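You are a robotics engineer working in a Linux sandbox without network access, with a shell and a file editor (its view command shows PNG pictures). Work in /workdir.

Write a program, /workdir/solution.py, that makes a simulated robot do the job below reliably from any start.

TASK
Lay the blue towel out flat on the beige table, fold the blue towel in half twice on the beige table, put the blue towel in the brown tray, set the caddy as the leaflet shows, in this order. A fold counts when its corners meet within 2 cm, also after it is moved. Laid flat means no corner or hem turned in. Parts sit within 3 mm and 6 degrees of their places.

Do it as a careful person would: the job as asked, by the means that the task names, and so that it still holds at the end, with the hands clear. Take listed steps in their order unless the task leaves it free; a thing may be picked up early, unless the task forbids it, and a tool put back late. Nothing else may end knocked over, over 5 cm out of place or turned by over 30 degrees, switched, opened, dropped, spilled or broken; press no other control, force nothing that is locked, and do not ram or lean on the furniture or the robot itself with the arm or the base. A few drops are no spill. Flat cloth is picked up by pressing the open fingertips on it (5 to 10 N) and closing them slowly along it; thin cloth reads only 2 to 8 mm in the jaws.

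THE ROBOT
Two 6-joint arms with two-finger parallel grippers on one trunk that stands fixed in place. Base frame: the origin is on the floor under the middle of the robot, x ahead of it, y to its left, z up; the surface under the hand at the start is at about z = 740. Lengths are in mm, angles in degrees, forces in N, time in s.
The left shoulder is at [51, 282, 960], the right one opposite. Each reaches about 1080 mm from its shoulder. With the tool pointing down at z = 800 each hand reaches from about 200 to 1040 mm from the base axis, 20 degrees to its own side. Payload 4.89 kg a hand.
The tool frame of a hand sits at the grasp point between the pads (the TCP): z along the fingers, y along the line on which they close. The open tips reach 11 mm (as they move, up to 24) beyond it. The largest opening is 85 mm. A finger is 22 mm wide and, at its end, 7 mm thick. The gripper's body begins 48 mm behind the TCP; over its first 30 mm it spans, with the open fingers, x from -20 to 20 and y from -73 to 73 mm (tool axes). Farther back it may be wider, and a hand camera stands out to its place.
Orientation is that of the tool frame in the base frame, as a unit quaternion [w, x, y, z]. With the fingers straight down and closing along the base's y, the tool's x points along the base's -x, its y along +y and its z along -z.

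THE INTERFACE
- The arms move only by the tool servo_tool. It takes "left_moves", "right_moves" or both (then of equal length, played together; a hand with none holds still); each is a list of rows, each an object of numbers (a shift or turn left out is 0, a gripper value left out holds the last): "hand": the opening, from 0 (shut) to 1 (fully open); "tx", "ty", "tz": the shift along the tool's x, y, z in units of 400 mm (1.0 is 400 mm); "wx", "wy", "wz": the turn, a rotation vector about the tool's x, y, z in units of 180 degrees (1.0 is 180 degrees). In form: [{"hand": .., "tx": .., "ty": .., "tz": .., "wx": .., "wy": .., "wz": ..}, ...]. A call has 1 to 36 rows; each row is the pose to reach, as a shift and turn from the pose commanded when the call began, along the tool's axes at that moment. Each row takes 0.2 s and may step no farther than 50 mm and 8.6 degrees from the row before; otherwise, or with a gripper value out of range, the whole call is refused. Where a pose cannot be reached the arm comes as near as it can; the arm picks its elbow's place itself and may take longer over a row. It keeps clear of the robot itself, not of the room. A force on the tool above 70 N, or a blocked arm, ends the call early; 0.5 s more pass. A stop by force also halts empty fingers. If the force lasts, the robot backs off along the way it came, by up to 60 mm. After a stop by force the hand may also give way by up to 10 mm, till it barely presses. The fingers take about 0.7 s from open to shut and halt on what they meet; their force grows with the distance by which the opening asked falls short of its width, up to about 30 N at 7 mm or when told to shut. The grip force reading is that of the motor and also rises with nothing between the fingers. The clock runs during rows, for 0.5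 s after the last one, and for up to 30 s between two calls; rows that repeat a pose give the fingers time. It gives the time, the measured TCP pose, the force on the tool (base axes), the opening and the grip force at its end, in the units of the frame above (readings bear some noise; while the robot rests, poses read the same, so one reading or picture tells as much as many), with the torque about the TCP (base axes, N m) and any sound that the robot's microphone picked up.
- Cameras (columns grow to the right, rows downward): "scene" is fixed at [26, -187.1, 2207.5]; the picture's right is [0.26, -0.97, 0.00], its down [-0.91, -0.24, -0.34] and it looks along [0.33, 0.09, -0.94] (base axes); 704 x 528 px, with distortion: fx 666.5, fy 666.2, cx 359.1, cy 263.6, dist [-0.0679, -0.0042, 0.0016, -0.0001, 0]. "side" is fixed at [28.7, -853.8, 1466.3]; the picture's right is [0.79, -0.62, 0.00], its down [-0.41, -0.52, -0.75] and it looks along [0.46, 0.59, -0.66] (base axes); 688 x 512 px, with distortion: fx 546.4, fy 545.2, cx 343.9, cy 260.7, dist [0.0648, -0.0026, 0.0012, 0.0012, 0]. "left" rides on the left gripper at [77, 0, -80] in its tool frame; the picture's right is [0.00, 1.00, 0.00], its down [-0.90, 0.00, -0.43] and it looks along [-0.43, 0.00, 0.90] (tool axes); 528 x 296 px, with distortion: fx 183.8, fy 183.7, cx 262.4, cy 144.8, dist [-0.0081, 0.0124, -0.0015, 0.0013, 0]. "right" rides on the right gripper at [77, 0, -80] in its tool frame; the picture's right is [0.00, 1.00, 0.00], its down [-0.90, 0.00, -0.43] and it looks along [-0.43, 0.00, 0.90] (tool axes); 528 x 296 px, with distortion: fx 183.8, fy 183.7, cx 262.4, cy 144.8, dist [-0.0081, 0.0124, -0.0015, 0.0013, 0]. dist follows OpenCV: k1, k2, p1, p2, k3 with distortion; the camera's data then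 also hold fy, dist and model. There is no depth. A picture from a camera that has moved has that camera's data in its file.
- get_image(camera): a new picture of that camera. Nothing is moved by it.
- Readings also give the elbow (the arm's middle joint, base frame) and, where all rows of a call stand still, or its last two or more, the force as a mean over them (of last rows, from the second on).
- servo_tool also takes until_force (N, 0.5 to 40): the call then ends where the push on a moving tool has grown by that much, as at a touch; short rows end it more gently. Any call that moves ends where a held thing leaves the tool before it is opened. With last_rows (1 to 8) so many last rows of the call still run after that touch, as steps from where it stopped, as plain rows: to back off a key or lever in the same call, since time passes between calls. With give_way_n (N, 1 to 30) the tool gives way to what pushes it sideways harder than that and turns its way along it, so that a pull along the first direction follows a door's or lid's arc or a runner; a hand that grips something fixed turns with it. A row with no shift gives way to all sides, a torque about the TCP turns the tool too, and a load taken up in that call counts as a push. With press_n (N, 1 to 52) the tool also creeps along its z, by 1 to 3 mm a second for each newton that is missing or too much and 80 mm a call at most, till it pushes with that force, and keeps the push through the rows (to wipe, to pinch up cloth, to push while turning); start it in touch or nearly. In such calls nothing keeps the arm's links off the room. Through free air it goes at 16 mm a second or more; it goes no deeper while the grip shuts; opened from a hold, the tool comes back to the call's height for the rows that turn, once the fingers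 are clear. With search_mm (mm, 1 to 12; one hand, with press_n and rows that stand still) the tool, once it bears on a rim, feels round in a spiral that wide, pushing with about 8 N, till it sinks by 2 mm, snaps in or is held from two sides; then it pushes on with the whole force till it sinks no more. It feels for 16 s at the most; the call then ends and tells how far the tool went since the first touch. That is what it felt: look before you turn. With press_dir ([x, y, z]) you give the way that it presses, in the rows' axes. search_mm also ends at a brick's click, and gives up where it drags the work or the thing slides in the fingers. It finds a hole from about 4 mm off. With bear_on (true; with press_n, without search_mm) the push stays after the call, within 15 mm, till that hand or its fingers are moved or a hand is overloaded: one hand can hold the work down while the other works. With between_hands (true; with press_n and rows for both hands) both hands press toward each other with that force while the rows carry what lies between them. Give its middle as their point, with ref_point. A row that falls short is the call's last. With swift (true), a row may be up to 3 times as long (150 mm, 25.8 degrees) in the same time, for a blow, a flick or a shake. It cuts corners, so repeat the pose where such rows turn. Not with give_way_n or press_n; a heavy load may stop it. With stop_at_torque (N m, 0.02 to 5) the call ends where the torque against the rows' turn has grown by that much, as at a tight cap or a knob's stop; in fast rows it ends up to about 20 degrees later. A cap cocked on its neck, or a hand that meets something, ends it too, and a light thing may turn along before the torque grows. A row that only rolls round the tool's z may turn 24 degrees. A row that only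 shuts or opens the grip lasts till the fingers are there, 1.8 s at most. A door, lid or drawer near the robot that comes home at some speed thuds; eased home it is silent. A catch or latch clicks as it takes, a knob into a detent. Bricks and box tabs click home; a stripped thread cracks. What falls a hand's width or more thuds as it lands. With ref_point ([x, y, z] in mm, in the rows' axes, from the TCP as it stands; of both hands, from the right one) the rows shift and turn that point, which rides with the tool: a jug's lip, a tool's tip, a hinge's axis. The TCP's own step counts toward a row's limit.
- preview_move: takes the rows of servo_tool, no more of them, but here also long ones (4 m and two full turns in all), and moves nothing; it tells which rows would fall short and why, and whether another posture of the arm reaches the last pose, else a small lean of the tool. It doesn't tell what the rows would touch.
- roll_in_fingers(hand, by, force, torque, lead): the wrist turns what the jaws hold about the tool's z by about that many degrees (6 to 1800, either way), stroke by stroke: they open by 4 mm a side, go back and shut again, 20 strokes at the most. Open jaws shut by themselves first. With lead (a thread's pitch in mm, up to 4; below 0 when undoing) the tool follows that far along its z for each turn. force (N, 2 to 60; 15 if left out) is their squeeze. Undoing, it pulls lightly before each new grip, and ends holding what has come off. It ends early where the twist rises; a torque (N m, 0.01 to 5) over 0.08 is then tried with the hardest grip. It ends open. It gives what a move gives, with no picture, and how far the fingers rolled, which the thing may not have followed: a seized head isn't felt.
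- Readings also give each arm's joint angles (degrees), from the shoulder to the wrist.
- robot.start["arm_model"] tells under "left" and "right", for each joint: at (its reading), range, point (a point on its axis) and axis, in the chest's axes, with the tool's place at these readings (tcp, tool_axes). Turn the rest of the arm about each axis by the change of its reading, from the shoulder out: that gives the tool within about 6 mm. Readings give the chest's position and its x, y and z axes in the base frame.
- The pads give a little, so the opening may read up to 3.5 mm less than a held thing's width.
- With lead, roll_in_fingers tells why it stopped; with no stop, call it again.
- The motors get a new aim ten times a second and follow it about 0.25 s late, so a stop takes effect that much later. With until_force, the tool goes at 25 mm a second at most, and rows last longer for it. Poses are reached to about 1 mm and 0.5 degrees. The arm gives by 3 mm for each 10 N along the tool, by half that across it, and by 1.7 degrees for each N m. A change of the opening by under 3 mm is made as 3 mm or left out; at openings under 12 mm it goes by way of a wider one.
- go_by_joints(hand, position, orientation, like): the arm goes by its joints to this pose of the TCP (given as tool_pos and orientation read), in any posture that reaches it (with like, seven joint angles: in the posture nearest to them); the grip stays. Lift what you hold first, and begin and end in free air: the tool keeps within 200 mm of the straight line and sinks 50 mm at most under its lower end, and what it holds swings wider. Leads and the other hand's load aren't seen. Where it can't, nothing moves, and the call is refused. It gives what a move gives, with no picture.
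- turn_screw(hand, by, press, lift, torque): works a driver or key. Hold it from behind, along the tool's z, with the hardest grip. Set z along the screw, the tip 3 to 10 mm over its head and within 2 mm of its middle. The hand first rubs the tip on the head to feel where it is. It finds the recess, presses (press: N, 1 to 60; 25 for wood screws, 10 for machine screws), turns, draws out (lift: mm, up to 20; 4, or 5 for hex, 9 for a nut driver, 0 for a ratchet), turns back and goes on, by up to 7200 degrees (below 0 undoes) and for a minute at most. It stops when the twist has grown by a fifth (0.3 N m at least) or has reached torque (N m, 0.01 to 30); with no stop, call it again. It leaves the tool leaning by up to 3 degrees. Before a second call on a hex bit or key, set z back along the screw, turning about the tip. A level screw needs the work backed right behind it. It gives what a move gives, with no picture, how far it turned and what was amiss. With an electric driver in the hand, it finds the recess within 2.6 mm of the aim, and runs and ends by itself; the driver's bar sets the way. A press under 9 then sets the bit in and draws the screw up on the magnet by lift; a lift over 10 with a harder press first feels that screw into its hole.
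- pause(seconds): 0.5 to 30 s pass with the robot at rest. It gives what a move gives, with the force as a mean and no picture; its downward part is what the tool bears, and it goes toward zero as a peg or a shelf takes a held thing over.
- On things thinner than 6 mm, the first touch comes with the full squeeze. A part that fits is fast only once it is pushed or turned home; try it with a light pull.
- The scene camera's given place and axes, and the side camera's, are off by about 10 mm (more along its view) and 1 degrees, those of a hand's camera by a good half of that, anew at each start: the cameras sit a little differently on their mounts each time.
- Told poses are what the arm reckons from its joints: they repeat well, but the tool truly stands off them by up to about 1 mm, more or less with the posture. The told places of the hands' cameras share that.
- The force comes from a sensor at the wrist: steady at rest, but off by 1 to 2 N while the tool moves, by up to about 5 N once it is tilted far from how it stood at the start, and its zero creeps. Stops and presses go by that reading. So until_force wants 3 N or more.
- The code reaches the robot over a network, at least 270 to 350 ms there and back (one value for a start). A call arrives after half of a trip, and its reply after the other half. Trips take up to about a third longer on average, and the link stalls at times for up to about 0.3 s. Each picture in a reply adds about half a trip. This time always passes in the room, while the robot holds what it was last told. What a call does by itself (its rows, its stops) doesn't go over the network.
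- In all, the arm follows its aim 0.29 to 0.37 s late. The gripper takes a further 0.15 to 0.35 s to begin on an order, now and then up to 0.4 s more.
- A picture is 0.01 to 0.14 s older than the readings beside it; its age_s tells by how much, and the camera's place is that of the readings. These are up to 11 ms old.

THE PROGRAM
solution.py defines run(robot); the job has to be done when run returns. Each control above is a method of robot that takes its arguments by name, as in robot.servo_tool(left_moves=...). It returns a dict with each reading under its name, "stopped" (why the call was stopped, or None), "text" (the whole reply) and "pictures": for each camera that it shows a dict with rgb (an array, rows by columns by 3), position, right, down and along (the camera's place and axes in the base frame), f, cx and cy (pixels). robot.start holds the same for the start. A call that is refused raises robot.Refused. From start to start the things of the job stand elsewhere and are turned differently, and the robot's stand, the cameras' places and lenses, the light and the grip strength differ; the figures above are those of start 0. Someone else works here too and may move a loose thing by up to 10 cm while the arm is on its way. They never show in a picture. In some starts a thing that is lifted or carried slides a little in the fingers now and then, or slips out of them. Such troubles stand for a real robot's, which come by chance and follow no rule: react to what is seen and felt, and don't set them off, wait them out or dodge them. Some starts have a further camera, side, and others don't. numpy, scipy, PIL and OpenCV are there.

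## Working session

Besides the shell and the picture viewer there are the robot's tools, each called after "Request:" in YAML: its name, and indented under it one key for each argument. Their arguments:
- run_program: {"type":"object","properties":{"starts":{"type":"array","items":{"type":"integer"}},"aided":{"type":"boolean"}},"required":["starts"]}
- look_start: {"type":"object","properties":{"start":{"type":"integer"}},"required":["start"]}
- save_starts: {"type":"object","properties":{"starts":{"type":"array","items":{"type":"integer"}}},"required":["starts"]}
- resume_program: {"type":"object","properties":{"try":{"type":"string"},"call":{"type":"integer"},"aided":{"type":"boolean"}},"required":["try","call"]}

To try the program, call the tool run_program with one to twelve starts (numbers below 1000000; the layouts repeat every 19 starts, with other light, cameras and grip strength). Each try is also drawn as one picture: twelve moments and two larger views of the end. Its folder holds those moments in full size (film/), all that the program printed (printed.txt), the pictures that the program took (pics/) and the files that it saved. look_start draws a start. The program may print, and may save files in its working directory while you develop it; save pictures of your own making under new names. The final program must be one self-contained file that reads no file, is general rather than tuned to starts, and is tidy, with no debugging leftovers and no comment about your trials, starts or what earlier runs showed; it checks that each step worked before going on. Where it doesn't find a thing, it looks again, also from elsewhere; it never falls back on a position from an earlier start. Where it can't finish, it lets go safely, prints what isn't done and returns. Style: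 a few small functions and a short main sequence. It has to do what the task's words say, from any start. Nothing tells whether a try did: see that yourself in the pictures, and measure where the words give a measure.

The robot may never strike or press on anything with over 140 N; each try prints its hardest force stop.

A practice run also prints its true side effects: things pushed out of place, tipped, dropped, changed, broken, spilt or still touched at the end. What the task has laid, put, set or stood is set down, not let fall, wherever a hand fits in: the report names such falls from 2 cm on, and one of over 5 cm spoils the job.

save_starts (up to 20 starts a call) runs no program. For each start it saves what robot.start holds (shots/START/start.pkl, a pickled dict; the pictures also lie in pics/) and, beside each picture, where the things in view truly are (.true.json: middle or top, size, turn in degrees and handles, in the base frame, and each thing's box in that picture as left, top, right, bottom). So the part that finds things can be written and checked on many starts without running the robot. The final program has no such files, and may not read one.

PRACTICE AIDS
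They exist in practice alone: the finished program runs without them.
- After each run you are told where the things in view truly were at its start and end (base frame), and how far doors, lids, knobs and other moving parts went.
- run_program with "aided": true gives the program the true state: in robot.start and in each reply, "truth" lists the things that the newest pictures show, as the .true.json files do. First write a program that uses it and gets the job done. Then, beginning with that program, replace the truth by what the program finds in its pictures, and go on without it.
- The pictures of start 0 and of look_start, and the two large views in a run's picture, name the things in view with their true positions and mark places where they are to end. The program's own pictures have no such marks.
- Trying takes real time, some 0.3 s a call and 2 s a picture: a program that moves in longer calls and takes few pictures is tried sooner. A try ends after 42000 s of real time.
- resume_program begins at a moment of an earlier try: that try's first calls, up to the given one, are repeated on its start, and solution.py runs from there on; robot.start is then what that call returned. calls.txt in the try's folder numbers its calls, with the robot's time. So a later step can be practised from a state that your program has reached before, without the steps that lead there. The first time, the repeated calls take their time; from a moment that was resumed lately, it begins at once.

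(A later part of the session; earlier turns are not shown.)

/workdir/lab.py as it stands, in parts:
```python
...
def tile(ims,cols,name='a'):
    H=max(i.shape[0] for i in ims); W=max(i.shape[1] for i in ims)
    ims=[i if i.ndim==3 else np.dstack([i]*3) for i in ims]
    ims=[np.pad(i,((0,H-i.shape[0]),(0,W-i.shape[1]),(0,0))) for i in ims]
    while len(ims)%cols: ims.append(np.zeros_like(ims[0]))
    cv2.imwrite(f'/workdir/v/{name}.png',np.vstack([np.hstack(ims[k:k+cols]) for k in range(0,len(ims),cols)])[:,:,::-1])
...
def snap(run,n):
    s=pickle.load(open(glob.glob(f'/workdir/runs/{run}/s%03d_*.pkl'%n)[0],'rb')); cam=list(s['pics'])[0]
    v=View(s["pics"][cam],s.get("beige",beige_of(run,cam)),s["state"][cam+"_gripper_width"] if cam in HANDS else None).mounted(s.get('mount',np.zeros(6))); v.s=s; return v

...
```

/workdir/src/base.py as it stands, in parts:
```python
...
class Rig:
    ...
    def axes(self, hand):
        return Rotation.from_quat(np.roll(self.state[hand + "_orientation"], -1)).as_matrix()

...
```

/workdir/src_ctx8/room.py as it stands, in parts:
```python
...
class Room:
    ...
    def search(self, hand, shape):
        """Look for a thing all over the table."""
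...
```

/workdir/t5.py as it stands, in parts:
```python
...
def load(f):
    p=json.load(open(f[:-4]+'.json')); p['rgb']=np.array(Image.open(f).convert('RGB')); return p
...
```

```bash
cd /workdir && cat > cl.py <<'E'
import sys,glob,re,numpy as np
def C(l): return np.array(re.findall(r'\((-?\d+),(-?\d+),(-?\d+)\)',l),float)
sp=lambda c:np.linalg.norm(c[:,None,:2]-c[:,:2],axis=-1).max()
for d in sorted(glob.glob('runs/'+sys.argv[1])):
    on=False
    for l in open(d+'/log.txt'):
        w=l.split()
        if not w: continue
        if w[0]=='CARRY' and w[1][0]=='(':
            on=True; name=re.search(r'\(.*?\)',l)[0]; c0=C(l); order=np.argsort(c0[:,2]); line='%s %-11s sp%2d'%(d[-2:],name.replace(' ',''),sp(c0))
        if not on: continue
        if w[0]=='shut': line+=' w'+w[w.index('w')+1]
        if w[0]=='pressed': line+=' p'+w[1]
        if w[0]=='PEEK' and w[2] in('over','low','opened'):
            import pickle
            st=pickle.load(open(glob.glob(d+'/s%03d_*'%int(w[1]))[0],'rb'))['state']; p=np.array(st[w[3]+'_tool_pos'])
            c=C(l)[order]
            if w[2]=='low': line+=' |#%s '%w[1]+' '.join('%d/%d'%(a[0]-p[0],a[2]-745) for a in c)
        if w[0]=='GAP2': line+=' seen'+w[2]
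        if w[0]=='TROUBLE': line+=' T:'+l[8:25].strip()
        if w[0]=='CARRIED':
            c=C(l)[order]; print(line,'-> sp%2d'%sp(c),' '.join('%d,%d'%tuple(a[:2]-c[3,:2]) for a in c[:3]),'z%d'%(c[3,2]-745)); on=False
E
python3 cl.py '029*' | sort -k2,2 -s; grep -c CRASH runs/029*/log.txt | grep -v ":0"; python3 su.py '029*' | cut -c1-420
```

```text
76 (0,25,0)    sp11 w19.2 |#79 30/3 26/14 34/17 35/29 p768.7 seen7.1 -> sp10 3,-3 1,-8 8,-6 z21
88 (0,25,0)    sp18 w17.6 |#108 19/15 21/17 27/23 26/36 p772.5 seen3.1 -> sp73 -73,5 -66,11 -47,4 z5
94 (0,25,0)    sp15 w21.4 |#151 5/5 11/12 17/17 14/38 p765.5 seen18.1 -> sp16 10,2 13,1 16,2 z24
77 (0,25,30)   sp22 w17.2 |#86 32/10 37/12 40/26 36/41 p774.1 seen12.7 -> sp16 10,4 14,9 11,5 z27
80 (0,25,30)   sp13 w17.2 |#70 12/4 29/3 19/12 34/25 p770.0 seen7.6 -> sp56 -55,7 0,-5 -4,5 z20
80 (0,25,30)   sp 9 w16.4 |#133 34/6 36/11 31/17 40/31 p774.2 seen12.2 -> sp11 5,4 11,0 7,5 z22
86 (0,25,30)   sp10 w19.9 |#86 25/4 27/9 26/16 29/19 p768.4 T:the towel shows n -> sp14 -10,-11 -6,-9 -8,-10 z9
87 (0,25,30)   sp18 w17.9 |#80 27/3 26/11 30/23 26/34 p770.0 seen3.2 -> sp62 -54,-4 -62,-10 -43,-5 z7
88 (0,25,30)   sp21 w16.6 |#99 29/14 35/18 37/24 32/37 p772.4 seen14.7 -> sp18 7,8 13,13 13,6 z23
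94 (0,25,30)   sp14 w20.1 |#142 4/8 11/12 17/17 19/39 p769.5 seen16.9 -> sp15 7,-1 11,0 15,1 z23
77 (20,30,0)   sp16 w17.9 |#96 20/3 22/8 23/14 31/31 p765.4 seen12.9 -> sp16 12,4 15,6 11,2 z21
79 (20,30,0)   sp14 w18.0 |#64 34/3 26/7 30/10 37/36 p772.2 seen12.1 -> sp11 5,-5 -2,-11 5,-7 z34
83 (20,30,0)   sp17 w17.9 |#85 24/7 29/15 35/16 35/36 p772.3 seen3.0 -> sp45 -45,-7 -36,-4 -28,-4 z13
94 (20,30,0)   sp16 w18.5 |#97 38/3 41/8 42/18 35/36 p772.8 seen12.9 -> sp11 4,1 8,2 11,1 z24
94 (20,30,0)   sp16 w24.1 |#160 13/9 18/15 24/19 29/36 p770.5 seen27.9 T:the towel doesn't -> sp10 0,-2 5,-1 10,-1 z23
76 (35,0,0)    sp17 w14.8 |#97 18/4 39/3 77/9 63/34 p774.5 seen11.6 -> sp94 -91,-19 -71,-21 1,1 z10
78 (35,0,0)    sp12 w16.0 |#73 4/2 41/7 43/13 39/33 p771.5 seen9.0 -> sp38 -32,2 1,-7 6,-1 z32
79 (35,0,0)    sp19 w21.2 |#91 17/3 18/15 31/7 38/29 p767.2 seen11.2 T:the towel doesn't -> sp20 -17,-2 -17,-11 -1,0 z9
81 (35,0,0)    sp13 w20.0 |#104 18/3 24/3 27/11 28/25 p768.3 T:the towel shows n -> sp10 -2,-2 4,6 5,2 z20
94 (35,0,0)    sp11 w20.1 |#106 20/3 22/8 29/13 23/30 p769.5 seen14.9 -> sp14 11,3 12,4 14,3 z23
94 (35,0,0)    sp10 w24.4 |#169 8/3 12/14 20/19 16/34 p764.0 seen31.2 T:the towel shows n -> sp13 5,-1 9,-2 13,0 z25
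76 (35,15,0)   sp10 w22.0 |#88 20/7 23/21 29/25 23/33 p772.2 seen11.1 T:the towel doesn't -> sp17 -13,-5 -13,-11 -5,-8 z21
78 (35,15,0)   sp12 w15.6 |#134 34/3 37/8 38/14 34/31 p770.2 T:the towel shows n -> sp 8 2,-3 6,-5 8,-3 z20
79 (35,15,0)   sp11 w19.2 |#73 9/4 5/21 12/19 17/38 p771.4 seen17.6 T:the towel doesn't -> sp23 -15,-6 -21,-10 -14,-8 z31
81 (35,15,0)   sp17 w17.2 |#94 35/14 42/12 39/26 36/37 p773.5 seen13.1 -> sp13 1,0 12,6 8,1 z22
83 (35,15,0)   sp15 w18.5 |#75 29/17 36/18 40/22 37/39 p771.6 seen13.3 -> sp17 -3,-13 5,-8 11,-3 z27
86 (35,15,0)   sp12 w17.3 |#77 44/7 40/12 33/18 35/26 p771.3 seen8.8 -> sp10 5,-9 2,-9 -4,-8 z18
87 (35,15,0)   sp19 w17.3 |#143 35/4 36/10 37/15 42/42 p774.4 seen17.0 -> sp13 2,-4 5,-4 12,5 z22
94 (35,15,0)   sp15 w20.8 |#133 3/4 7/9 16/16 20/34 p765.8 seen15.7 -> sp14 11,-1 12,-1 14,0 z24
76 (35,15,20)  sp 8 w18.8 |#70 40/3 36/8 37/14 41/29 p768.9 seen12.3 -> sp11 8,-3 7,-6 10,-6 z26
77 (35,15,20)  sp16 w19.1 |#105 9/6 13/10 19/19 26/28 p768.6 T:the towel shows n -> sp16 -16,1 -10,4 -5,1 z15
79 (35,15,20)  sp20 w25.2 |#101 27/2 54/3 25/5 67/17 p772.2 seen3.6 -> sp46 -45,10 -13,13 -45,1 z3
80 (35,15,20)  sp11 w17.2 |#142 23/3 23/8 20/11 28/28 p770.2 T:the towel shows n -> sp56 -56,9 -45,7 -41,9 z10
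87 (35,15,20)  sp13 w17.9 |#152 13/10 12/19 17/21 17/30 p771.2 seen10.9 -> sp12 1,-11 1,-10 6,0 z28
94 (35,15,20)  sp18 w20.1 |#124 16/3 20/9 29/18 22/36 p769.0 seen16.7 -> sp15 8,-1 12,0 15,1 z22
79 (50,0,0)    sp23 w23.2 |#82 30/3 22/8 40/10 26/35 p770.0 seen35.8 T:the towel doesn't -> sp19 2,-2 -5,-9 14,-5 z31
87 (50,0,0)    sp11 w16.3 |#71 19/3 40/16 35/22 33/26 p767.7 seen14.1 -> sp18 -6,-5 12,-6 6,-6 z28
87 (50,0,0)    sp12 w19.2 |#162 12/3 9/11 16/16 12/29 p767.8 T:the towel shows n -> sp28 -28,-7 -21,-11 -11,-1 z27
94 (50,0,0)    sp14 w20.1 |#115 19/3 23/7 31/17 26/35 p765.6 seen19.5 T:the towel doesn't -> sp18 17,2 18,3 18,3 z23
start76 
  R141: [0.31] tip tr256 T512 [0.42] T406 [1.01] x10/3 <10,14> x20 <<8>> <<11>> STOWED <<10>> STOWED <<17>> !towel_doesn't_lie_neatly! <<94>> STOWED 
  R554: [0.27] tip tr167 [0.49] tip tr254 T520 [0.58] T402
start77 
  R113: [0.27] tip tr284 T525 [0.59] T401 [0.99] T410 [1.02] x10/5 x10/3 <8,12> x212 x20 <<22>> <<16>> STOWED <<16>> STOWED !towel_shows_no_corner! 
  R582: [0.25] tip !towel_is_not_in! [0.19] tip tr126
start78 
  R114: [0.31] tip tr282 T514 [0.42] T386 [1.00] T408 [1.02] x1-1/4 <13,13> x20 <<12>> <<38>> STOWED 
  R440: [0.30] tip !towel_is_not_in! [0.30] tip tr259 T529 [0.57] T405 [0.98] T408 [1.02] x1-2/5 x10/5 x11/5 <7,13> x20 <<12>> !towel_shows_no_corner! 
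  R838:
start79 
  R114: [0.28] tip tr260 T505 [0.49] T395 [1.02] x1-3/1 <3,8> x20 <<14>> <<11>> STOWED <<23>> !towel_doesn't_lie_neatly! <<19>> !towel_doesn't_lie_neatly! <<20>> !towel_doesn't_lie_neatly! <<46>> STOWED 
  R580: [0.22] tip !towel_is_not_in! [0.33] tip tr256 T518
start80 
  R132: [0.29] tip tr171 [0.43] tip tr261 T522 [0.57] T402 [1.01] x1-1/2 <13,22> x20 <<13>> <<56>> STOWED 
  R451: [0.25] peel tr267 T511 [0.61] T402 [1.00] x1-1/5 x10/5 x10/4 <13,14> x20 <<9>> <<11>> STOWED !towel_shows_no_corner! 
  R804:
start81 
  R139: [0.30] tip tr254 T503 [0.50] T411 [1.02] x1-12/2 x1-10/1 x1-9/1 !corners_of_the_first! 
  R343: [0.52] T417 [1.02] x1-2/2 <6,17> x20 <<17>> <<13>> STOWED !towel_shows_no_corner! 
  R600: [0.24] tip !towel_is_not_in! [0.23] tip !towel_is_not_in!
start83 
  R154: [0.26] tip tr279 T492 [0.57] T372 [1.02] x1-2/4 <15,16> x212 x212 x20 <<15>> <<17>> STOWED <<45>> STOWED 
  R532: [0.25] tip trNone [0.33] tip tr227 T416 [0.44] T388
start84 
  R122: [0.26] tip tr216 T490 [0.48] T351 [0.38] tip tr248 !left_arm_fell_short! [0.43] tip tr236 T458 [0.64] T422 [0.80] T413 [0.83] tip trNone [0.49] tip tr90 [0.38] tip tr260 T433 [0.60] T423
start86 
  R118: [0.25] tip tr197 [0.45] tip tr66 [0.64] tip tr226 T481 [0.57] T385 [1.02] x1-2/2 <10,14> x20 <<12>> <<10>> STOWED !towel_shows_no_corner! 
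  R560: [0.24] tip !towel_is_not_in! [0.34] tip tr251 T528
start87 
  R144: [0.25] tip tr250 T492 [0.47] T387 [1.01] x1-1/3 <16,17> x20 <<11>> <<18>> STOWED <<62>> STOWED 
  R476: [0.25] tip tr133 [0.42] tip tr258 T522 [0.53] T392 [1.01] x1-9/3 x13/3 <12,12> x20 <<19>> <<13>> STOWED <<12>> STOWED !towel_shows_no_corner! 
  R908:
start88 
  R118: [0.28] tip tr269 T546 [0.39] T401 [0.91] T410 [1.03] T409 [1.02] x10/9 x10/6 x1-1/10 <4,15> x20 <<21>> <<18>> STOWED <<73>> STOWED 
  R583: [0.27] tip !towel_is_not_in! [0.30] tip tr192
start94 
  R142: [0.31] tip tr76 [0.40] tip tr213 T471 [0.60] T406 [0.93] T410 [1.01] x11/5 x12/6 x12/4 <4,9> x20 <<16>> <<11>> STOWED <<14>> STOWED <<18>> !towel_doesn't_lie_neatly! <<15>> STOWED <<14>> STOWED <<15>> STOWED <<16>> STOWED <<10>> !towel_doesn't_lie_neatly! <<13>> !towel_shows_no_corner! 
  R924:
```

```bash
cd /workdir && cat show.py | head -30; for k in 78 81 83 86 87 76; do grep -h "OBLONG\|^CARRY (\|IN TRAY" runs/029_start$k/log.txt | cut -c1-120 | sed "s/^/$k /"; done; python3 - <<'E'
from lab import *
ims=[]
for run,n in (('029_start78',134),('029_start81',94),('029_start83',75),('029_start86',77),('029_start87',143)):
    for k in (-2,-1,0,1,3):
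        try: ims.append(cv2.resize(snap(run,n+k).rgb,(396,222)))
        except Exception as e: ims.append(np.zeros((222,396,3),np.uint8))
tile(ims,5)
E
```

```text
import sys,glob,pickle,cv2,numpy as np
# usage: show.py RUNGLOB cam1,cam2 [n1,n2..|tag1,tag2|-] cols width
runs=sorted(r for g in sys.argv[1].split(',') for r in glob.glob(f'/workdir/runs/{g}'))
cams=sys.argv[2].split(',')
sel=sys.argv[3].split(',') if len(sys.argv)>3 and sys.argv[3]!='-' else None
cols=int(sys.argv[4]) if len(sys.argv)>4 else 2
W=int(sys.argv[5]) if len(sys.argv)>5 else 528
ims=[]
for run in runs:
  for f in sorted(glob.glob(run+'/s[0-9]*.pkl')):
    name=f.split('/')[-1][:-4]; n=int(name[1:4])
    if sel and str(n) not in sel and name[5:] not in sel: continue
    d=pickle.load(open(f,'rb'))
    for c in cams:
        if c in d['pics']:
            im=d['pics'][c]['rgb'][:,:,::-1].copy()
            im=cv2.resize(im,(W,int(im.shape[0]*W/im.shape[1])),interpolation=cv2.INTER_AREA if W<im.shape[1] else cv2.INTER_CUBIC)
            cv2.putText(im,run.split('start')[-1]+' '+name+' '+c,(4,14),0,0.5,(0,255,255),1); ims.append(im)
rows=[]
for k in range(0,len(ims),cols):
    r=ims[k:k+cols]; H=max(i.shape[0] for i in r)
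    r=[np.pad(i,((0,H-i.shape[0]),(0,0),(0,0))) for i in r]
    r=np.hstack(r); rows.append(np.pad(r,((0,0),(0,W*cols-r.shape[1]),(0,0))))
cv2.imwrite('/workdir/v/a.png',np.vstack(rows))
78 OBLONG? [143.1 478.4] 0.939 [[296.0, -442.0], [321.0, 28.0], [432.0, -448.0], [460.0, 24.0]]
78 OBLONG? [146.  238.7] 0.934 [[291.0, -392.0], [305.0, -156.0], [429.0, -397.0], [448.0, -169.0]]
78 CARRY (35, 0, 0) t=388 in [[0.06, 0.998], [0.999, -0.043]] ('(295,-381,767) (290,-390,754) (293,-390,749) (292,-378,743)
78 IN TRAY [ 468.1 -579.1    0.6] -34.64185708313301
78 OBLONG? [152. 234.] 0.916 [[356.0, -654.0], [358.0, -510.0], [588.0, -650.0], [584.0, -508.0]]
78 OBLONG? [142.  478.9] 0.934 [[294.0, -448.0], [318.0, 20.0], [431.0, -451.0], [455.0, 20.0]]
78 OBLONG? [144.6 237.1] 0.949 [[292.0, -396.0], [305.0, -162.0], [432.0, -399.0], [446.0, -172.0]]
78 CARRY (35, 15, 0) t=789 in [[0.054, 0.999], [1.0, -0.021]] ('(293,-382,763) (295,-394,755) (293,-393,750) (295,-382,743)
81 OBLONG? [141.  472.6] 0.942 [[536.0, -344.0], [568.0, 120.0], [673.0, -352.0], [701.0, 116.0]]
81 OBLONG? [144.8 236.1] 0.945 [[539.0, -296.0], [554.0, -63.0], [679.0, -304.0], [695.0, -75.0]]
81 CARRY (35, 15, 0) t=504 in [[0.067, 0.998], [0.999, -0.054]] ('(541,-293,756) (539,-281,766) (541,-283,743) (545,-297,74
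81 IN TRAY [ 717.9 -480.4    0. ] -23.260893051593676
81 OBLONG? [156. 216.] 0.874 [[626.0, -567.0], [634.0, -423.0], [832.0, -561.0], [840.0, -413.0]]
81 CARRY (35, 0, 0) t=554 in [[-1.0, -0.031], [0.054, 0.999]] ('(829,-551,760) (821,-552,767) (822,-552,748) (833,-546,753)
83 OBLONG? [143.6 480.1] 0.927 [[509.0, -312.0], [493.0, 155.0], [643.0, -310.0], [631.0, 167.0]]
83 OBLONG? [142.7 242.4] 0.941 [[518.0, -298.0], [479.0, -62.0], [655.0, -270.0], [616.0, -42.0]]
83 CARRY (35, 15, 0) t=429 in [[-0.166, 0.986], [0.979, 0.205]] ('(521,-282,768) (517,-293,754) (515,-291,749) (512,-278,74
83 IN TRAY [ 669.2 -429.9    0.5] -8.886986769537707
83 OBLONG? [147.3 239.8] 0.928 [[590.0, -536.0], [559.0, -396.0], [819.0, -477.0], [781.0, -339.0]]
83 CARRY (20, 30, 0) t=479 in [[-0.969, -0.249], [-0.268, 0.963]] ('(799,-473,772) (810,-476,759) (804,-481,755) (796,-486,
83 IN TRAY [ 668.9 -428.9    0.8] -31.450766989728006
83 OBLONG? [156.2 197.8] 0.898 [[578.0, -506.0], [578.0, -362.0], [770.0, -503.0], [772.0, -349.0]]
86 OBLONG? [145.9 476.7] 0.919 [[325.0, -343.0], [359.0, 119.0], [460.0, -354.0], [497.0, 118.0]]
86 OBLONG? [147.7 234.5] 0.936 [[324.0, -298.0], [342.0, -67.0], [463.0, -307.0], [486.0, -79.0]]
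86 CARRY (35, 15, 0) t=461 in [[0.077, 0.997], [0.998, -0.063]] ('(328,-289,743) (332,-299,746) (323,-290,755) (328,-291,76
86 IN TRAY [ 518.2 -480.4    0.2] -25.45989756289897
86 OBLONG? [154.9 206.6] 0.868 [[416.0, -566.0], [417.0, -420.0], [607.0, -558.0], [615.0, -410.0]]
86 CARRY (0, 25, 30) t=510 in [[-0.999, -0.042], [0.054, 0.999]] ('(604,-551,748) (601,-551,754) (595,-550,760) (599,-542,7
87 OBLONG? [143.9 467.3] 0.937 [[374.0, -285.0], [418.0, 169.0], [508.0, -299.0], [554.0, 163.0]]
87 OBLONG? [145.6 239.4] 0.929 [[372.0, -257.0], [391.0, -21.0], [513.0, -265.0], [533.0, -39.0]]
87 CARRY (50, 0, 0) t=378 in [[0.079, 0.997], [0.998, -0.058]] ('(378,-245,764) (376,-253,760) (376,-254,751) (375,-243,745
87 IN TRAY [ 568.4 -429.5    0.3] -13.353879629851601
87 OBLONG? [152.6 233.7] 0.907 [[491.0, -524.0], [481.0, -377.0], [712.0, -499.0], [707.0, -356.0]]
87 CARRY (0, 25, 30) t=425 in [[-0.993, -0.114], [-0.035, 0.999]] ('(690,-491,773) (696,-497,770) (702,-497,764) (684,-496,
87 IN TRAY [ 568.3 -429.3    0.3] -25.273034124458913
87 OBLONG? [162.4 195.8] 0.867 [[490.0, -512.0], [485.0, -367.0], [683.0, -502.0], [670.0, -343.0]]
87 OBLONG? [145.8 481.1] 0.924 [[403.0, -306.0], [413.0, 163.0], [540.0, -306.0], [553.0, 170.0]]
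87 OBLONG? [146. 238.] 0.951 [[394.0, -250.0], [396.0, -14.0], [536.0, -246.0], [538.0, -20.0]]
87 CARRY (35, 15, 0) t=768 in [[0.008, 1.0], [1.0, 0.028]] ('(397,-239,762) (404,-249,754) (393,-243,749) (392,-234,743)', 
87 IN TRAY [ 567.7 -429.6    0.4] -22.316372346282144
87 OBLONG? [153.2 235.1] 0.895 [[475.0, -515.0], [468.0, -370.0], [690.0, -505.0], [699.0, -358.0]]
87 CARRY (35, 15, 20) t=815 in [[-0.999, -0.047], [0.065, 0.998]] ('(669,-503,767) (681,-498,759) (674,-507,754) (671,-507,
87 IN TRAY [ 567.7 -430.1    0.2] -24.172158979857645
87 OBLONG? [156.  221.9] 0.863 [[484.0, -511.0], [472.0, -366.0], [681.0, -493.0], [688.0, -341.0]]
87 CARRY (50, 0, 0) t=862 in [[-0.996, -0.092], [0.046, 0.999]] ('(669,-486,773) (675,-486,758) (670,-496,755) (670,-497,74
76 OBLONG? [143.6 479.1] 0.926 [[285.0, -395.0], [311.0, 73.0], [421.0, -397.0], [451.0, 70.0]]
76 OBLONG? [145.  237.6] 0.931 [[277.0, -341.0], [294.0, -107.0], [415.0, -347.0], [436.0, -120.0]]
76 CARRY (35, 15, 20) t=370 in [[0.071, 0.997], [0.999, -0.044]] ('(283,-332,764) (278,-339,758) (281,-339,750) (282,-331,7
76 IN TRAY [ 468.  -529.8   -0. ] -20.955236052721514
76 OBLONG? [147.2 235.7] 0.939 [[370.0, -613.0], [368.0, -470.0], [602.0, -601.0], [597.0, -462.0]]
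76 CARRY (0, 25, 0) t=418 in [[-0.999, -0.052], [-0.036, 0.999]] ('(586,-594,771) (596,-600,763) (593,-600,755) (594,-597,7
76 IN TRAY [ 468.  -529.6    0.1] -24.5379376227199
76 OBLONG? [158.4 205.7] 0.845 [[379.0, -616.0], [378.0, -470.0], [566.0, -611.0], [580.0, -459.0]]
76 CARRY (35, 15, 0) t=461 in [[-1.0, -0.025], [0.087, 0.996]] ('(557,-593,766) (565,-599,760) (558,-601,754) (560,-596,748
76 IN TRAY [ 468.2 -530.2    0. ] -14.965341597511241
76 OBLONG? [165.5 166.2] 0.850 [[415.0, -628.0], [396.0, -487.0], [574.0, -606.0], [555.0, -445.0]]
76 CARRY (35, 0, 0) t=505 in [[-0.99, -0.138], [-0.118, 0.993]] ('(554,-587,766) (549,-595,757) (541,-598,754) (541,-592,74
76 IN TRAY [ 467.9 -529.9   -0.1] -12.530979789468065
76 OBLONG? [158.7 207.7] 0.881 [[402.0, -632.0], [372.0, -491.0], [602.0, -590.0], [566.0, -447.0]]
```

View /workdir/v/a.png

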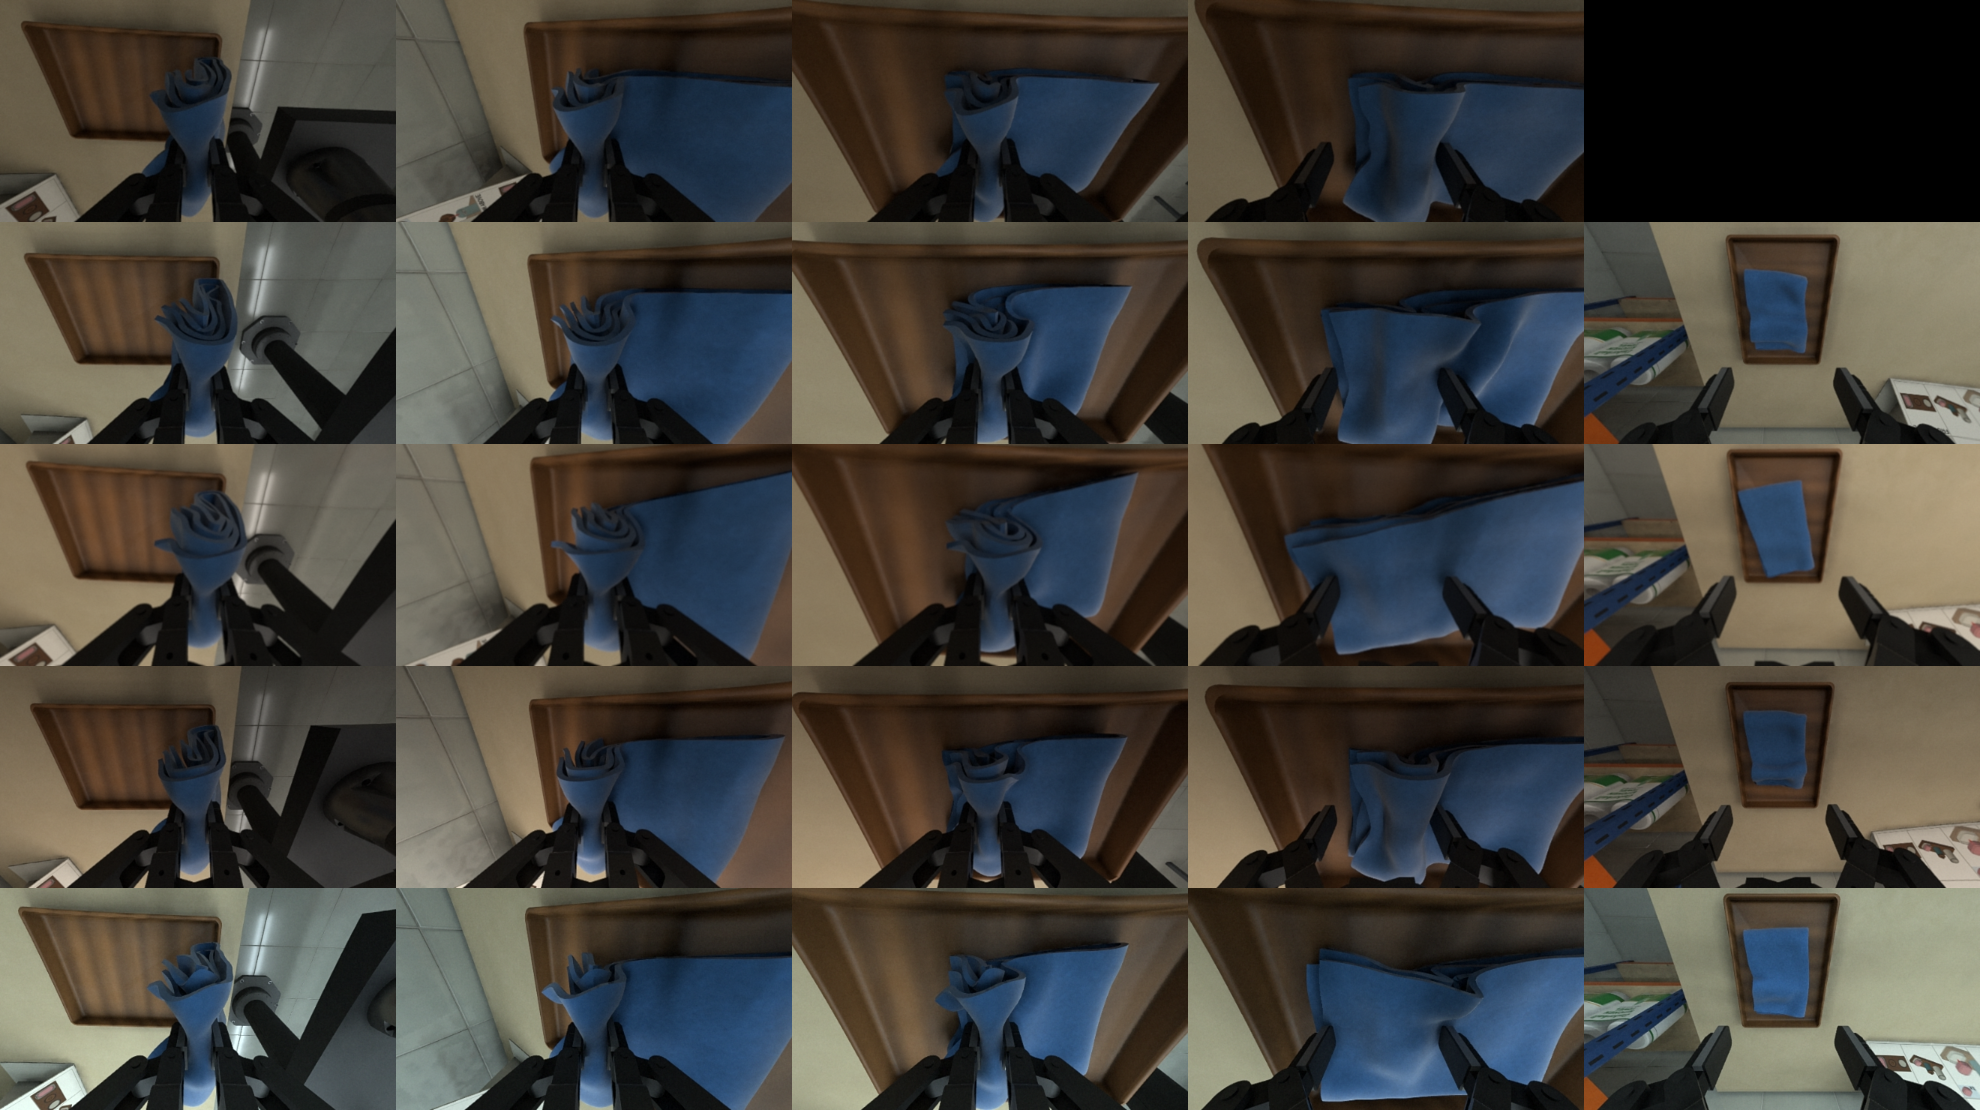

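```bash
cd /workdir && for k in 76 77 79 80 88 94; do grep -h "OBLONG\|^CARRY (" runs/029_start$k/log.txt | cut -c1-32 | tr '\n' ' ' | sed "s/^/$k /; s/OBLONG?//g; s/t=[0-9]* in[^C]\{0,12\}//g"; echo; done; python3 - <<'E'
from lab import *
ims=[]
for run,n in (('029_start76',70),('029_start77',86),('029_start80',133),('029_start88',99),('029_start79',64),('029_start87',71)):
    for k in (-1,0,1,3):
        try: ims.append(cv2.resize(snap(run,n+k).rgb,(440,247)))
        except Exception as e: ims.append(np.zeros((247,440,3),np.uint8))
tile(ims,4)
E
```

```text
76  [143.6 479.1] 0.926 [[28  [145.  237.6] 0.931 [[27 CARRY (35, 15, 20) 2 235.7] 0.939 [[37 CARRY (0, 25, 0) 8.4 205.7] 0.845 [[37 CARRY (35, 15, 0) .5 166.2] 0.850 [[41 CARRY (35, 0, 0) 8.7 207.7] 0.881 [[40 
77  [139.6 475.6] 0.961 [[59  [143.8 238.4] 0.940 [[58 CARRY (0, 25, 30) .7 230.6] 0.902 [[67 CARRY (20, 30, 0) .9 225.7] 0.864 [[65 CARRY (35, 15, 20) 
79  [146.7 474.8] 0.900 [[46  [141.1 239. ] 0.941 [[46 CARRY (20, 30, 0) .9 218.2] 0.847 [[53 CARRY (35, 15, 0) .2 199.8] 0.788 [[54 CARRY (50, 0, 0) 7.6 179.4] 0.824 [[54 CARRY (35, 0, 0) 3.5 169.2] 0.854 [[56 CARRY (35, 15, 20)  196.] 0.841 [[568. 
80  [144.5 470.9] 0.924 [[36  [140. 240.] 0.954 [[354. CARRY (0, 25, 30) .3 223.3] 0.823 [[43  [146.5 475.1] 0.908 [[38  [143.9 236.1] 0.939 [[34 CARRY (0, 25, 30) .3 241. ] 0.927 [[41 CARRY (35, 15, 20) 
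88  [146.1 477.3] 0.911 [[56  [146.4 239.6] 0.944 [[56 CARRY (0, 25, 30) .8 240.9] 0.901 [[66 CARRY (0, 25, 0) 2. 208.] 0.884 [[680. 
94  [140.6 470.6] 0.939 [[28  [145.8 239.2] 0.943 [[27 CARRY (20, 30, 0) .6 246.8] 0.920 [[37 CARRY (35, 0, 0) 9.5 238.8] 0.924 [[36 CARRY (50, 0, 0) 9.8 243. ] 0.902 [[36 CARRY (35, 15, 20) 9 243.9] 0.860 [[38 CARRY (35, 15, 0) .8 246.9] 0.867 [[35 CARRY (0, 25, 30) .9 232.1] 0.833 [[38 CARRY (0, 25, 0) 5.8 231.2] 0.833 [[36 CARRY (20, 30, 0) .1 223.5] 0.800 [[39 CARRY (35, 0, 0) 
```

View /workdir/v/a.png

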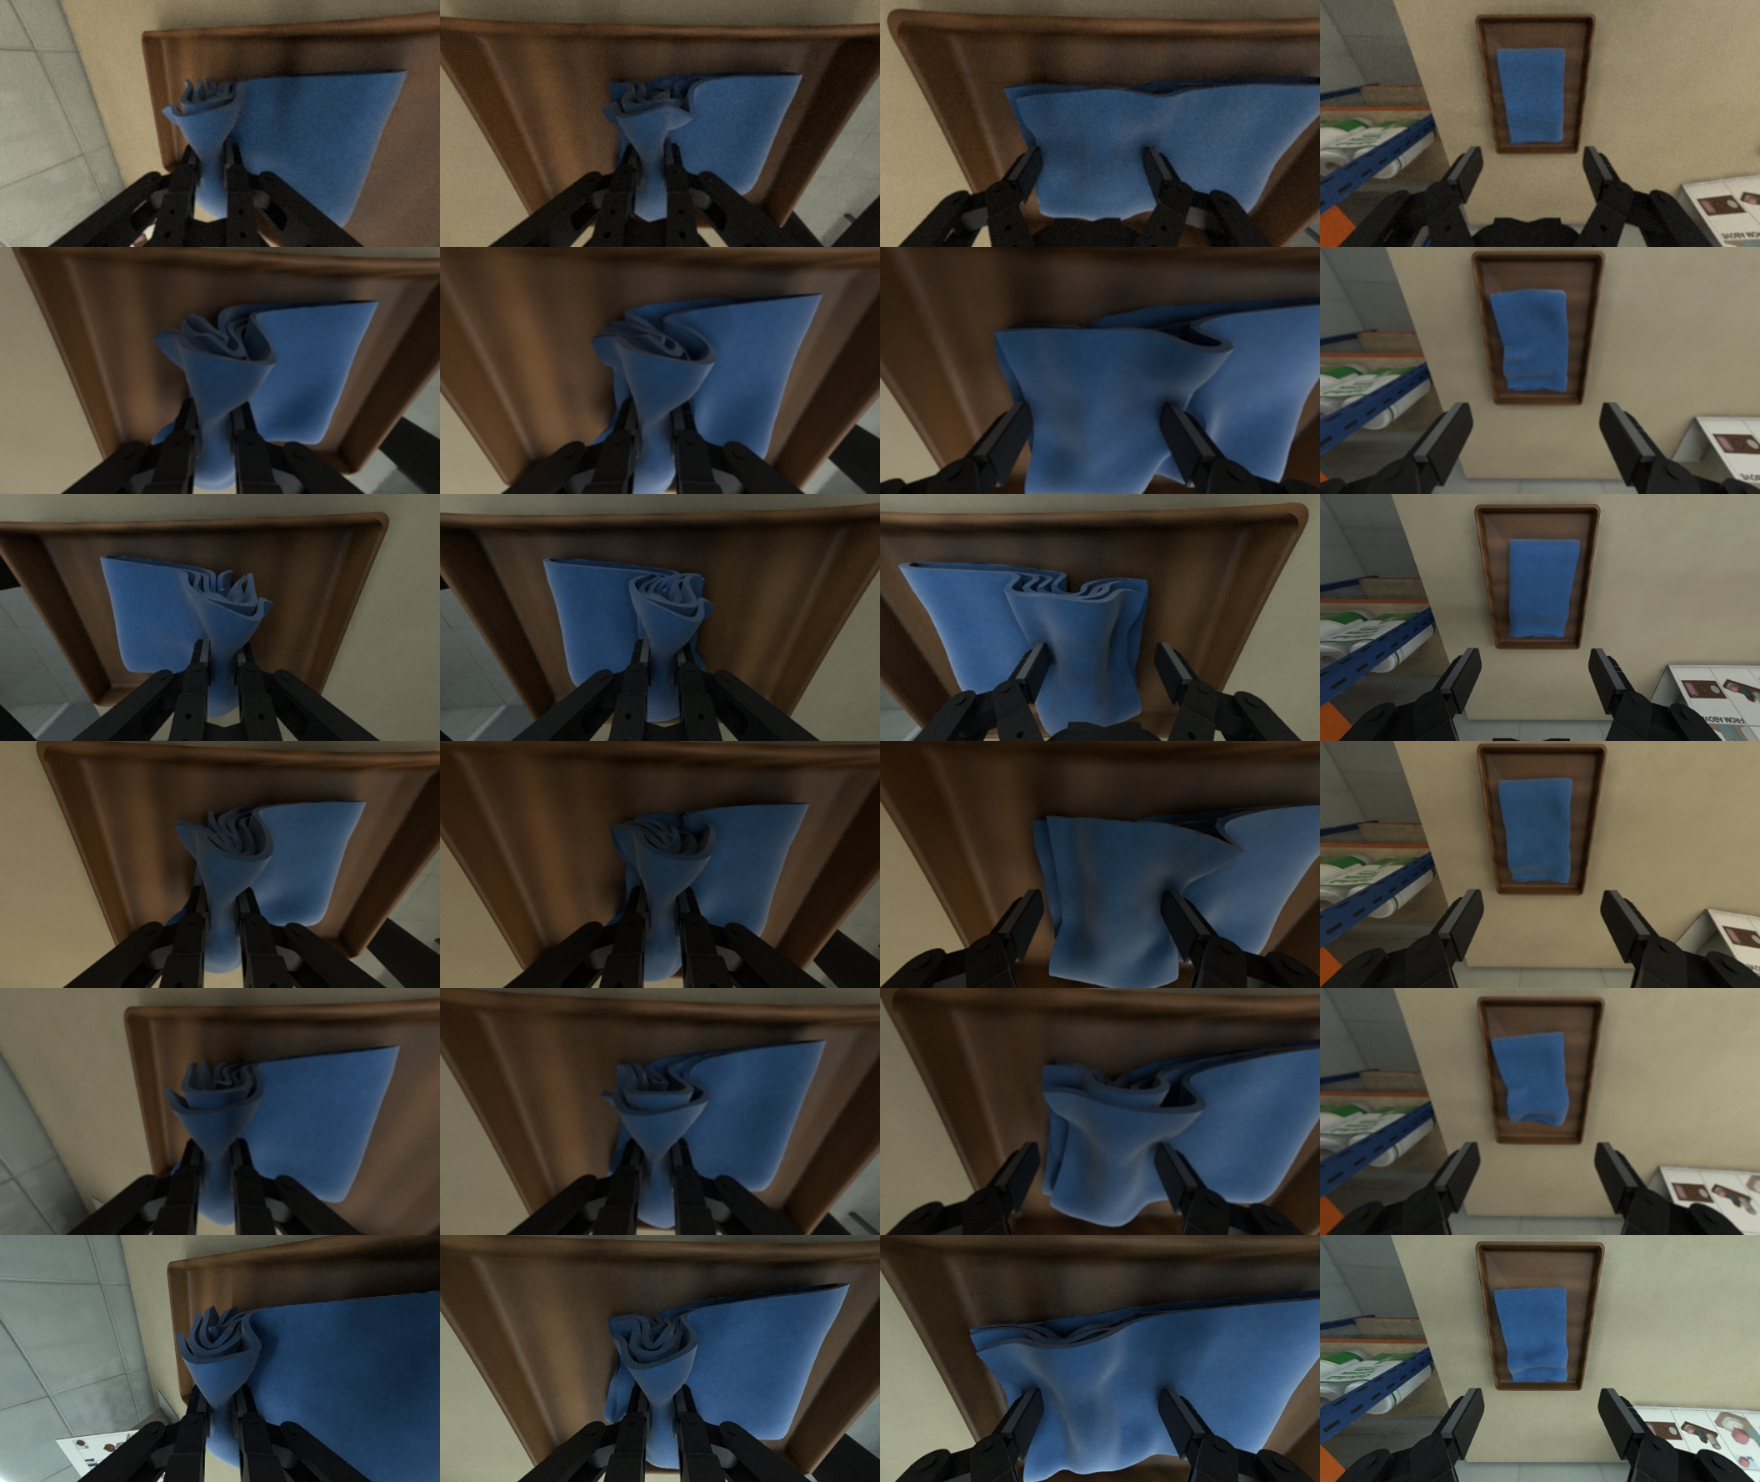

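```bash
cd /workdir && cat > cm.py <<'E'
from lab import *
import re
def C(l): return np.array(re.findall(r'\((-?\d+),(-?\d+),(-?\d+)\)',l),float)
sp=lambda c:np.linalg.norm(c[:,None,:2]-c[:,:2],axis=-1).max()
for d in sorted(glob.glob('runs/'+sys.argv[1])):
    on=False; first=True
    for l in open(d+'/log.txt'):
        w=l.split()
        if not w: continue
        if w[0]=='ROUND': first=True
        if w[0]=='CARRY' and w[1][0]=='(' and first:
            on=True; first=False; name=re.search(r'\(.*?\)',l)[0]; c0=C(l); order=np.argsort(c0[:,2]); line='%s %-11s'%(d[-2:],name.replace(' ',''))
        if not on: continue
        if w[0]=='PEEK' and w[2] in('hung','over','low','opened'):
            st=pickle.load(open(glob.glob(d+'/s%03d_*'%int(w[1]))[0],'rb'))['state']; p=np.array(st[w[3]+'_tool_pos']); R=Rotation.from_quat(np.roll(st[w[3]+'_orientation'],-1)).as_matrix(); tip=p+R[:,2]*24
            c=C(l)[order]
            line+=' |%s '%w[2][:2]+' '.join('%d/%d'%(a[0]-tip[0],a[2]-tip[2]) for a in c)+(' lean%d'%np.degrees(np.arcsin(R[0,2])) if w[2]=='over' else '')
        if w[0]=='CARRIED':
            print(line,'-> sp%2d'%sp(C(l))); on=False
E
python3 cm.py '029*' | sort -k2,2 -s
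```

```text
77 (0,25,30)   |hu 21/-29 26/-27 37/-10 34/7 |ov 21/-28 26/-27 37/-10 35/7 lean0 |lo 32/-21 37/-19 40/-5 36/9 |op 56/-8 60/-5 57/3 48/18 -> sp16
80 (0,25,30)   |hu 3/-27 11/-36 16/-18 33/-5 |ov 4/-27 12/-36 17/-18 34/-4 lean0 |lo 12/-25 29/-26 19/-17 34/-4 |op -23/-2 29/-2 24/0 30/16 -> sp56
80 (0,25,30)   |hu 11/-44 24/-36 25/-23 40/-2 |ov 11/-44 23/-37 24/-23 39/-2 lean0 |lo 34/-25 36/-20 31/-14 40/0 |op 31/-13 37/-9 34/-5 31/3 -> sp11
88 (0,25,30)   |hu 10/-27 26/-23 32/-14 29/5 |ov 10/-27 27/-23 32/-14 30/5 lean0 |lo 29/-16 35/-12 37/-6 32/6 |op 39/-8 45/-2 45/2 34/9 -> sp18
79 (20,30,0)   |hu 4/-42 18/-24 23/-21 36/5 |ov 10/-43 24/-22 28/-17 33/15 lean20 |lo 34/-25 26/-21 30/-18 37/7 |op 34/-9 27/-4 34/-2 29/22 -> sp11
94 (20,30,0)   |hu 20/-36 25/-33 33/-23 35/2 |ov 29/-33 34/-26 39/-10 34/13 lean19 |lo 37/-26 40/-21 41/-11 34/6 |op 65/0 70/4 72/12 62/20 -> sp11
78 (35,0,0)    |hu 0/-53 20/-39 27/-28 42/0 |ov 4/-52 38/-31 39/-14 34/24 lean34 |lo 4/-26 41/-21 43/-15 39/4 |op 14/-10 46/-10 51/-5 49/13 -> sp38
78 (35,15,0)   |hu 9/-39 24/-35 28/-27 36/1 |ov 23/-36 37/-23 37/-12 28/16 lean34 |lo 34/-25 37/-20 38/-14 34/2 |op 22/-9 26/-3 28/1 20/7 -> sp 8
81 (35,15,0)   |hu 18/-28 26/-30 31/-12 34/1 |ov 28/-19 39/-15 34/2 30/17 lean34 |lo 34/-15 41/-17 38/-3 35/7 |op 40/-6 51/-1 47/5 39/13 -> sp13
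83 (35,15,0)   |hu 11/-25 21/-25 27/-19 37/7 |ov 22/-18 31/-13 32/-5 30/24 lean34 |lo 29/-12 36/-11 40/-7 37/9 |op 65/-8 73/-2 80/1 70/14 -> sp17
86 (35,15,0)   |hu 15/-46 26/-35 30/-16 32/-8 |ov 20/-46 30/-27 33/-1 29/6 lean35 |lo 44/-21 40/-16 33/-10 35/-2 |op 28/-2 25/3 19/9 23/12 -> sp10
87 (35,15,0)   |hu 21/-32 33/-23 33/-21 40/3 |ov 33/-25 39/-11 37/-8 32/26 lean34 |lo 34/-25 35/-19 36/-14 41/12 |op 43/-4 46/1 54/6 42/14 -> sp13
76 (35,15,20)  |hu 21/-41 27/-30 34/-22 42/0 |ov 35/-37 37/-24 39/-9 35/21 lean34 |lo 40/-25 36/-20 37/-14 41/0 |op 57/-2 57/4 60/12 50/17 -> sp11
87 (50,0,0)    |hu 16/-41 22/-33 30/-20 33/-2 |ov 28/-39 35/-17 34/-1 25/20 lean50 |lo 19/-25 40/-12 35/-6 33/-2 |op 57/-4 77/9 71/19 68/22 -> sp18
```

```bash
cd /workdir && grep -h "SURVEY\|WHY\|HEM\|TROUBLE\|FLAT\|seetowel" runs/029_start84/log.txt | cut -c1-260; python3 show.py 029_start84 left,right seetowel 4 480
```

```text
SURVEY [[ 220. -830.]
LOOK 26 seetowel right t=130.0 ('(449,-251,743) (538,-364,748) (625,-196,743) (408,-203,743)', 0.24)
FLAT? [185.9 262. ] 0.268 [68. 48. 85. 16.] [np.float64(0.3), np.float64(0.39), np.float64(0.38), np.float64(0.33), np.float64(0.37), np.float64(0.34)]
LOOK 34 seetowel right t=197.8 ('(488,-185,743) (360,-50,754) (525,-317,749) (313,-482,743)', 0.48)
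FLAT? [243.4 470.4] 0.489 [ 32.  25. 163. 119.] [np.float64(0.37), np.float64(0.29), np.float64(0.4), np.float64(0.34), np.float64(0.32)]
HEM Tip(place=array([ 353.6, -515.2]), inward=array([-0.1,  1. ]), share=np.float64(0.37070526612296556)) Tip(place=array([ 513.6, -157.2]), inward=array([-0.8, -0.6]), share=np.float64(0.39783025308318276)) 392 24 0.6 True True
LOOK 40 seetowel right t=251.9 ('(568,-109,743) (357,-94,773) (558,-261,743) (525,-495,747)', 0.37)
FLAT? [210.  467.8] 0.382 [ 16.   8. 209. 113.] [np.float64(0.3), np.float64(0.35), np.float64(0.24)]
WHY t=287.6 the left arm fell short {'left': (array([ 327., -332.,  793.]), 16, array([ 1., -3.]), array([ 323.9, -319.1,  899. ]), [60.5, 45.0, 0.0, 62.7, 107.5, 89.9, 76.0])}
TROUBLE the left arm fell short
LOOK 46 seetowel right t=315.2 ('(426,-397,743) (385,-553,754) (385,-112,785) (333,-48,743)', 0.43)
FLAT? [181.6 499.9] 0.438 [123.  42.  57.  63.] [np.float64(0.22), np.float64(0.41), np.float64(0.3), np.float64(0.33), np.float64(0.41)]
LOOK 54 seetowel right t=388.1 ('(349,-47,743) (591,-160,746) (354,-523,745) (292,-465,747)', 0.63)
FLAT? [269.4 438.5] 0.640 [158.  31.   8.   9.] [np.float64(0.31), np.float64(0.33), np.float64(0.3), np.float64(0.35)]
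HEM Tip(place=array([ 377.6, -525.2]), inward=array([-0.1,  1. ]), share=np.float64(0.32730567478661826)) Tip(place=array([ 591.6, -159.2]), inward=array([-1. , -0.2]), share=np.float64(0.29837277556238667)) 424 30 1.0 True True
HEM Tip(place=array([ 293.6, -463.2]), inward=array([0.8, 0.7]), share=np.float64(0.31464738493851707)) Tip(place=array([ 591.6, -159.2]), inward=array([-1. , -0.2]), share=np.float64(0.29837277556238667)) 426 44 0.73 False True
LOOK 60 seetowel right t=440.0 ('(296,-137,743) (565,-84,749) (583,-529,743) (453,-563,747)', 0.78)
LOOK 61 seetowel right t=442.7 ('(296,-137,743) (565,-84,749) (583,-529,743) (453,-563,747)', 0.78)
FLAT? [280.3 462.4] 0.804 [56.  8. 63. 15.] [np.float64(0.32), np.float64(0.31), np.float64(0.33), np.float64(0.32)]
HEM Tip(place=array([ 455.6, -565.2]), inward=array([0.3, 0.9]), share=np.float64(0.3164559032025314)) Tip(place=array([ 299.6, -137.2]), inward=array([ 0.9, -0.5]), share=np.float64(0.3236896082585896)) 456 20 1.0 False True
HEM Tip(place=array([ 609.6, -519.2]), inward=array([-0.9,  0.5]), share=np.float64(0.3128393436745028)) Tip(place=array([563.6, -81.2]), inward=array([-0.6, -0.8]), share=np.float64(0.3254977925226041)) 440 6 0.95 True True
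LOOK 67 seetowel right t=494.9 ('(297,-140,743) (562,-75,751) (586,-520,743) (452,-566,747)', 0.81)
LOOK 68 seetowel right t=497.2 ('(297,-140,743) (562,-75,751) (586,-520,743) (452,-566,747)', 0.81)
FLAT? [279.5 466. ] 0.836 [33.  8. 84. 16.] [np.float64(0.33), np.float64(0.3), np.float64(0.33), np.float64(0.33)]
HEM Tip(place=array([ 453.6, -567.2]), inward=array([0.4, 0.9]), share=np.float64(0.33273076757866177)) Tip(place=array([ 301.6, -139.2]), inward=array([ 0.9, -0.5]), share=np.float64(0.32549793452260395)) 454 20 1.0 False True
HEM Tip(place=array([ 607.6, -523.2]), inward=array([-0.8,  0.6]), share=np.float64(0.298372797562387)) Tip(place=array([565.6, -73.2]), inward=array([-0.7, -0.8]), share=np.float64(0.3254978005226043)) 452 5 1.0 True False
LOOK 73 seetowel right t=545.2 ('(401,-557,759) (464,-300,743) (467,-145,746) (256,-203,743)', 0.48)
LOOK 74 seetowel right t=547.8 ('(401,-557,759) (464,-300,743) (467,-145,746) (256,-203,743)', 0.48)
FLAT? [208.  463.8] 0.497 [161.  48.  45.  18.] [np.float64(0.31), np.float64(0.4), np.float64(0.35), np.float64(0.36), np.float64(0.28), np.float64(0.4)]
LOOK 79 seetowel right t=593.9 ('(426,-169,748) (335,-277,743) (465,-503,761) (321,-369,745)', 0.37)
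FLAT? [170.2 413.4] 0.385 [107.  69.  55.  51.] [np.float64(0.4), np.float64(0.33), np.float64(0.38), np.float64(0.38), np.float64(0.36), np.float64(0.24), np.float64(0.32), np.float64(0.41)]
LOOK 87 seetowel right t=661.8 ('(621,-516,746) (384,-477,751) (558,-80,750) (574,-91,744)', 0.59)
LOOK 88 seetowel right t=664.4 ('(621,-516,746) (384,-477,751) (558,-80,750) (574,-91,744)', 0.59)
FLAT? [232. 458.] 0.601 [52. 59.  8. 40.] [np.float64(0.32), np.float64(0.34), np.float64(0.39), np.float64(0.3)]
HEM Tip(place=array([ 617.6, -523.2]), inward=array([-0.8,  0.6]), share=np.float64(0.34358058516274864)) Tip(place=array([445.6, -85.2]), inward=array([ 0.7, -0.7]), share=np.float64(0.30018123082640147)) 471 21 0.56 True True
HEM Tip(place=array([ 387.6, -479.2]), inward=array([0.9, 0.5]), share=np.float64(0.3164556962025316)) Tip(place=array([581.6, -93.2]), inward=array([-0.8, -0.6]), share=np.float64(0.39421371255515386)) 432 27 0.61 True True
```

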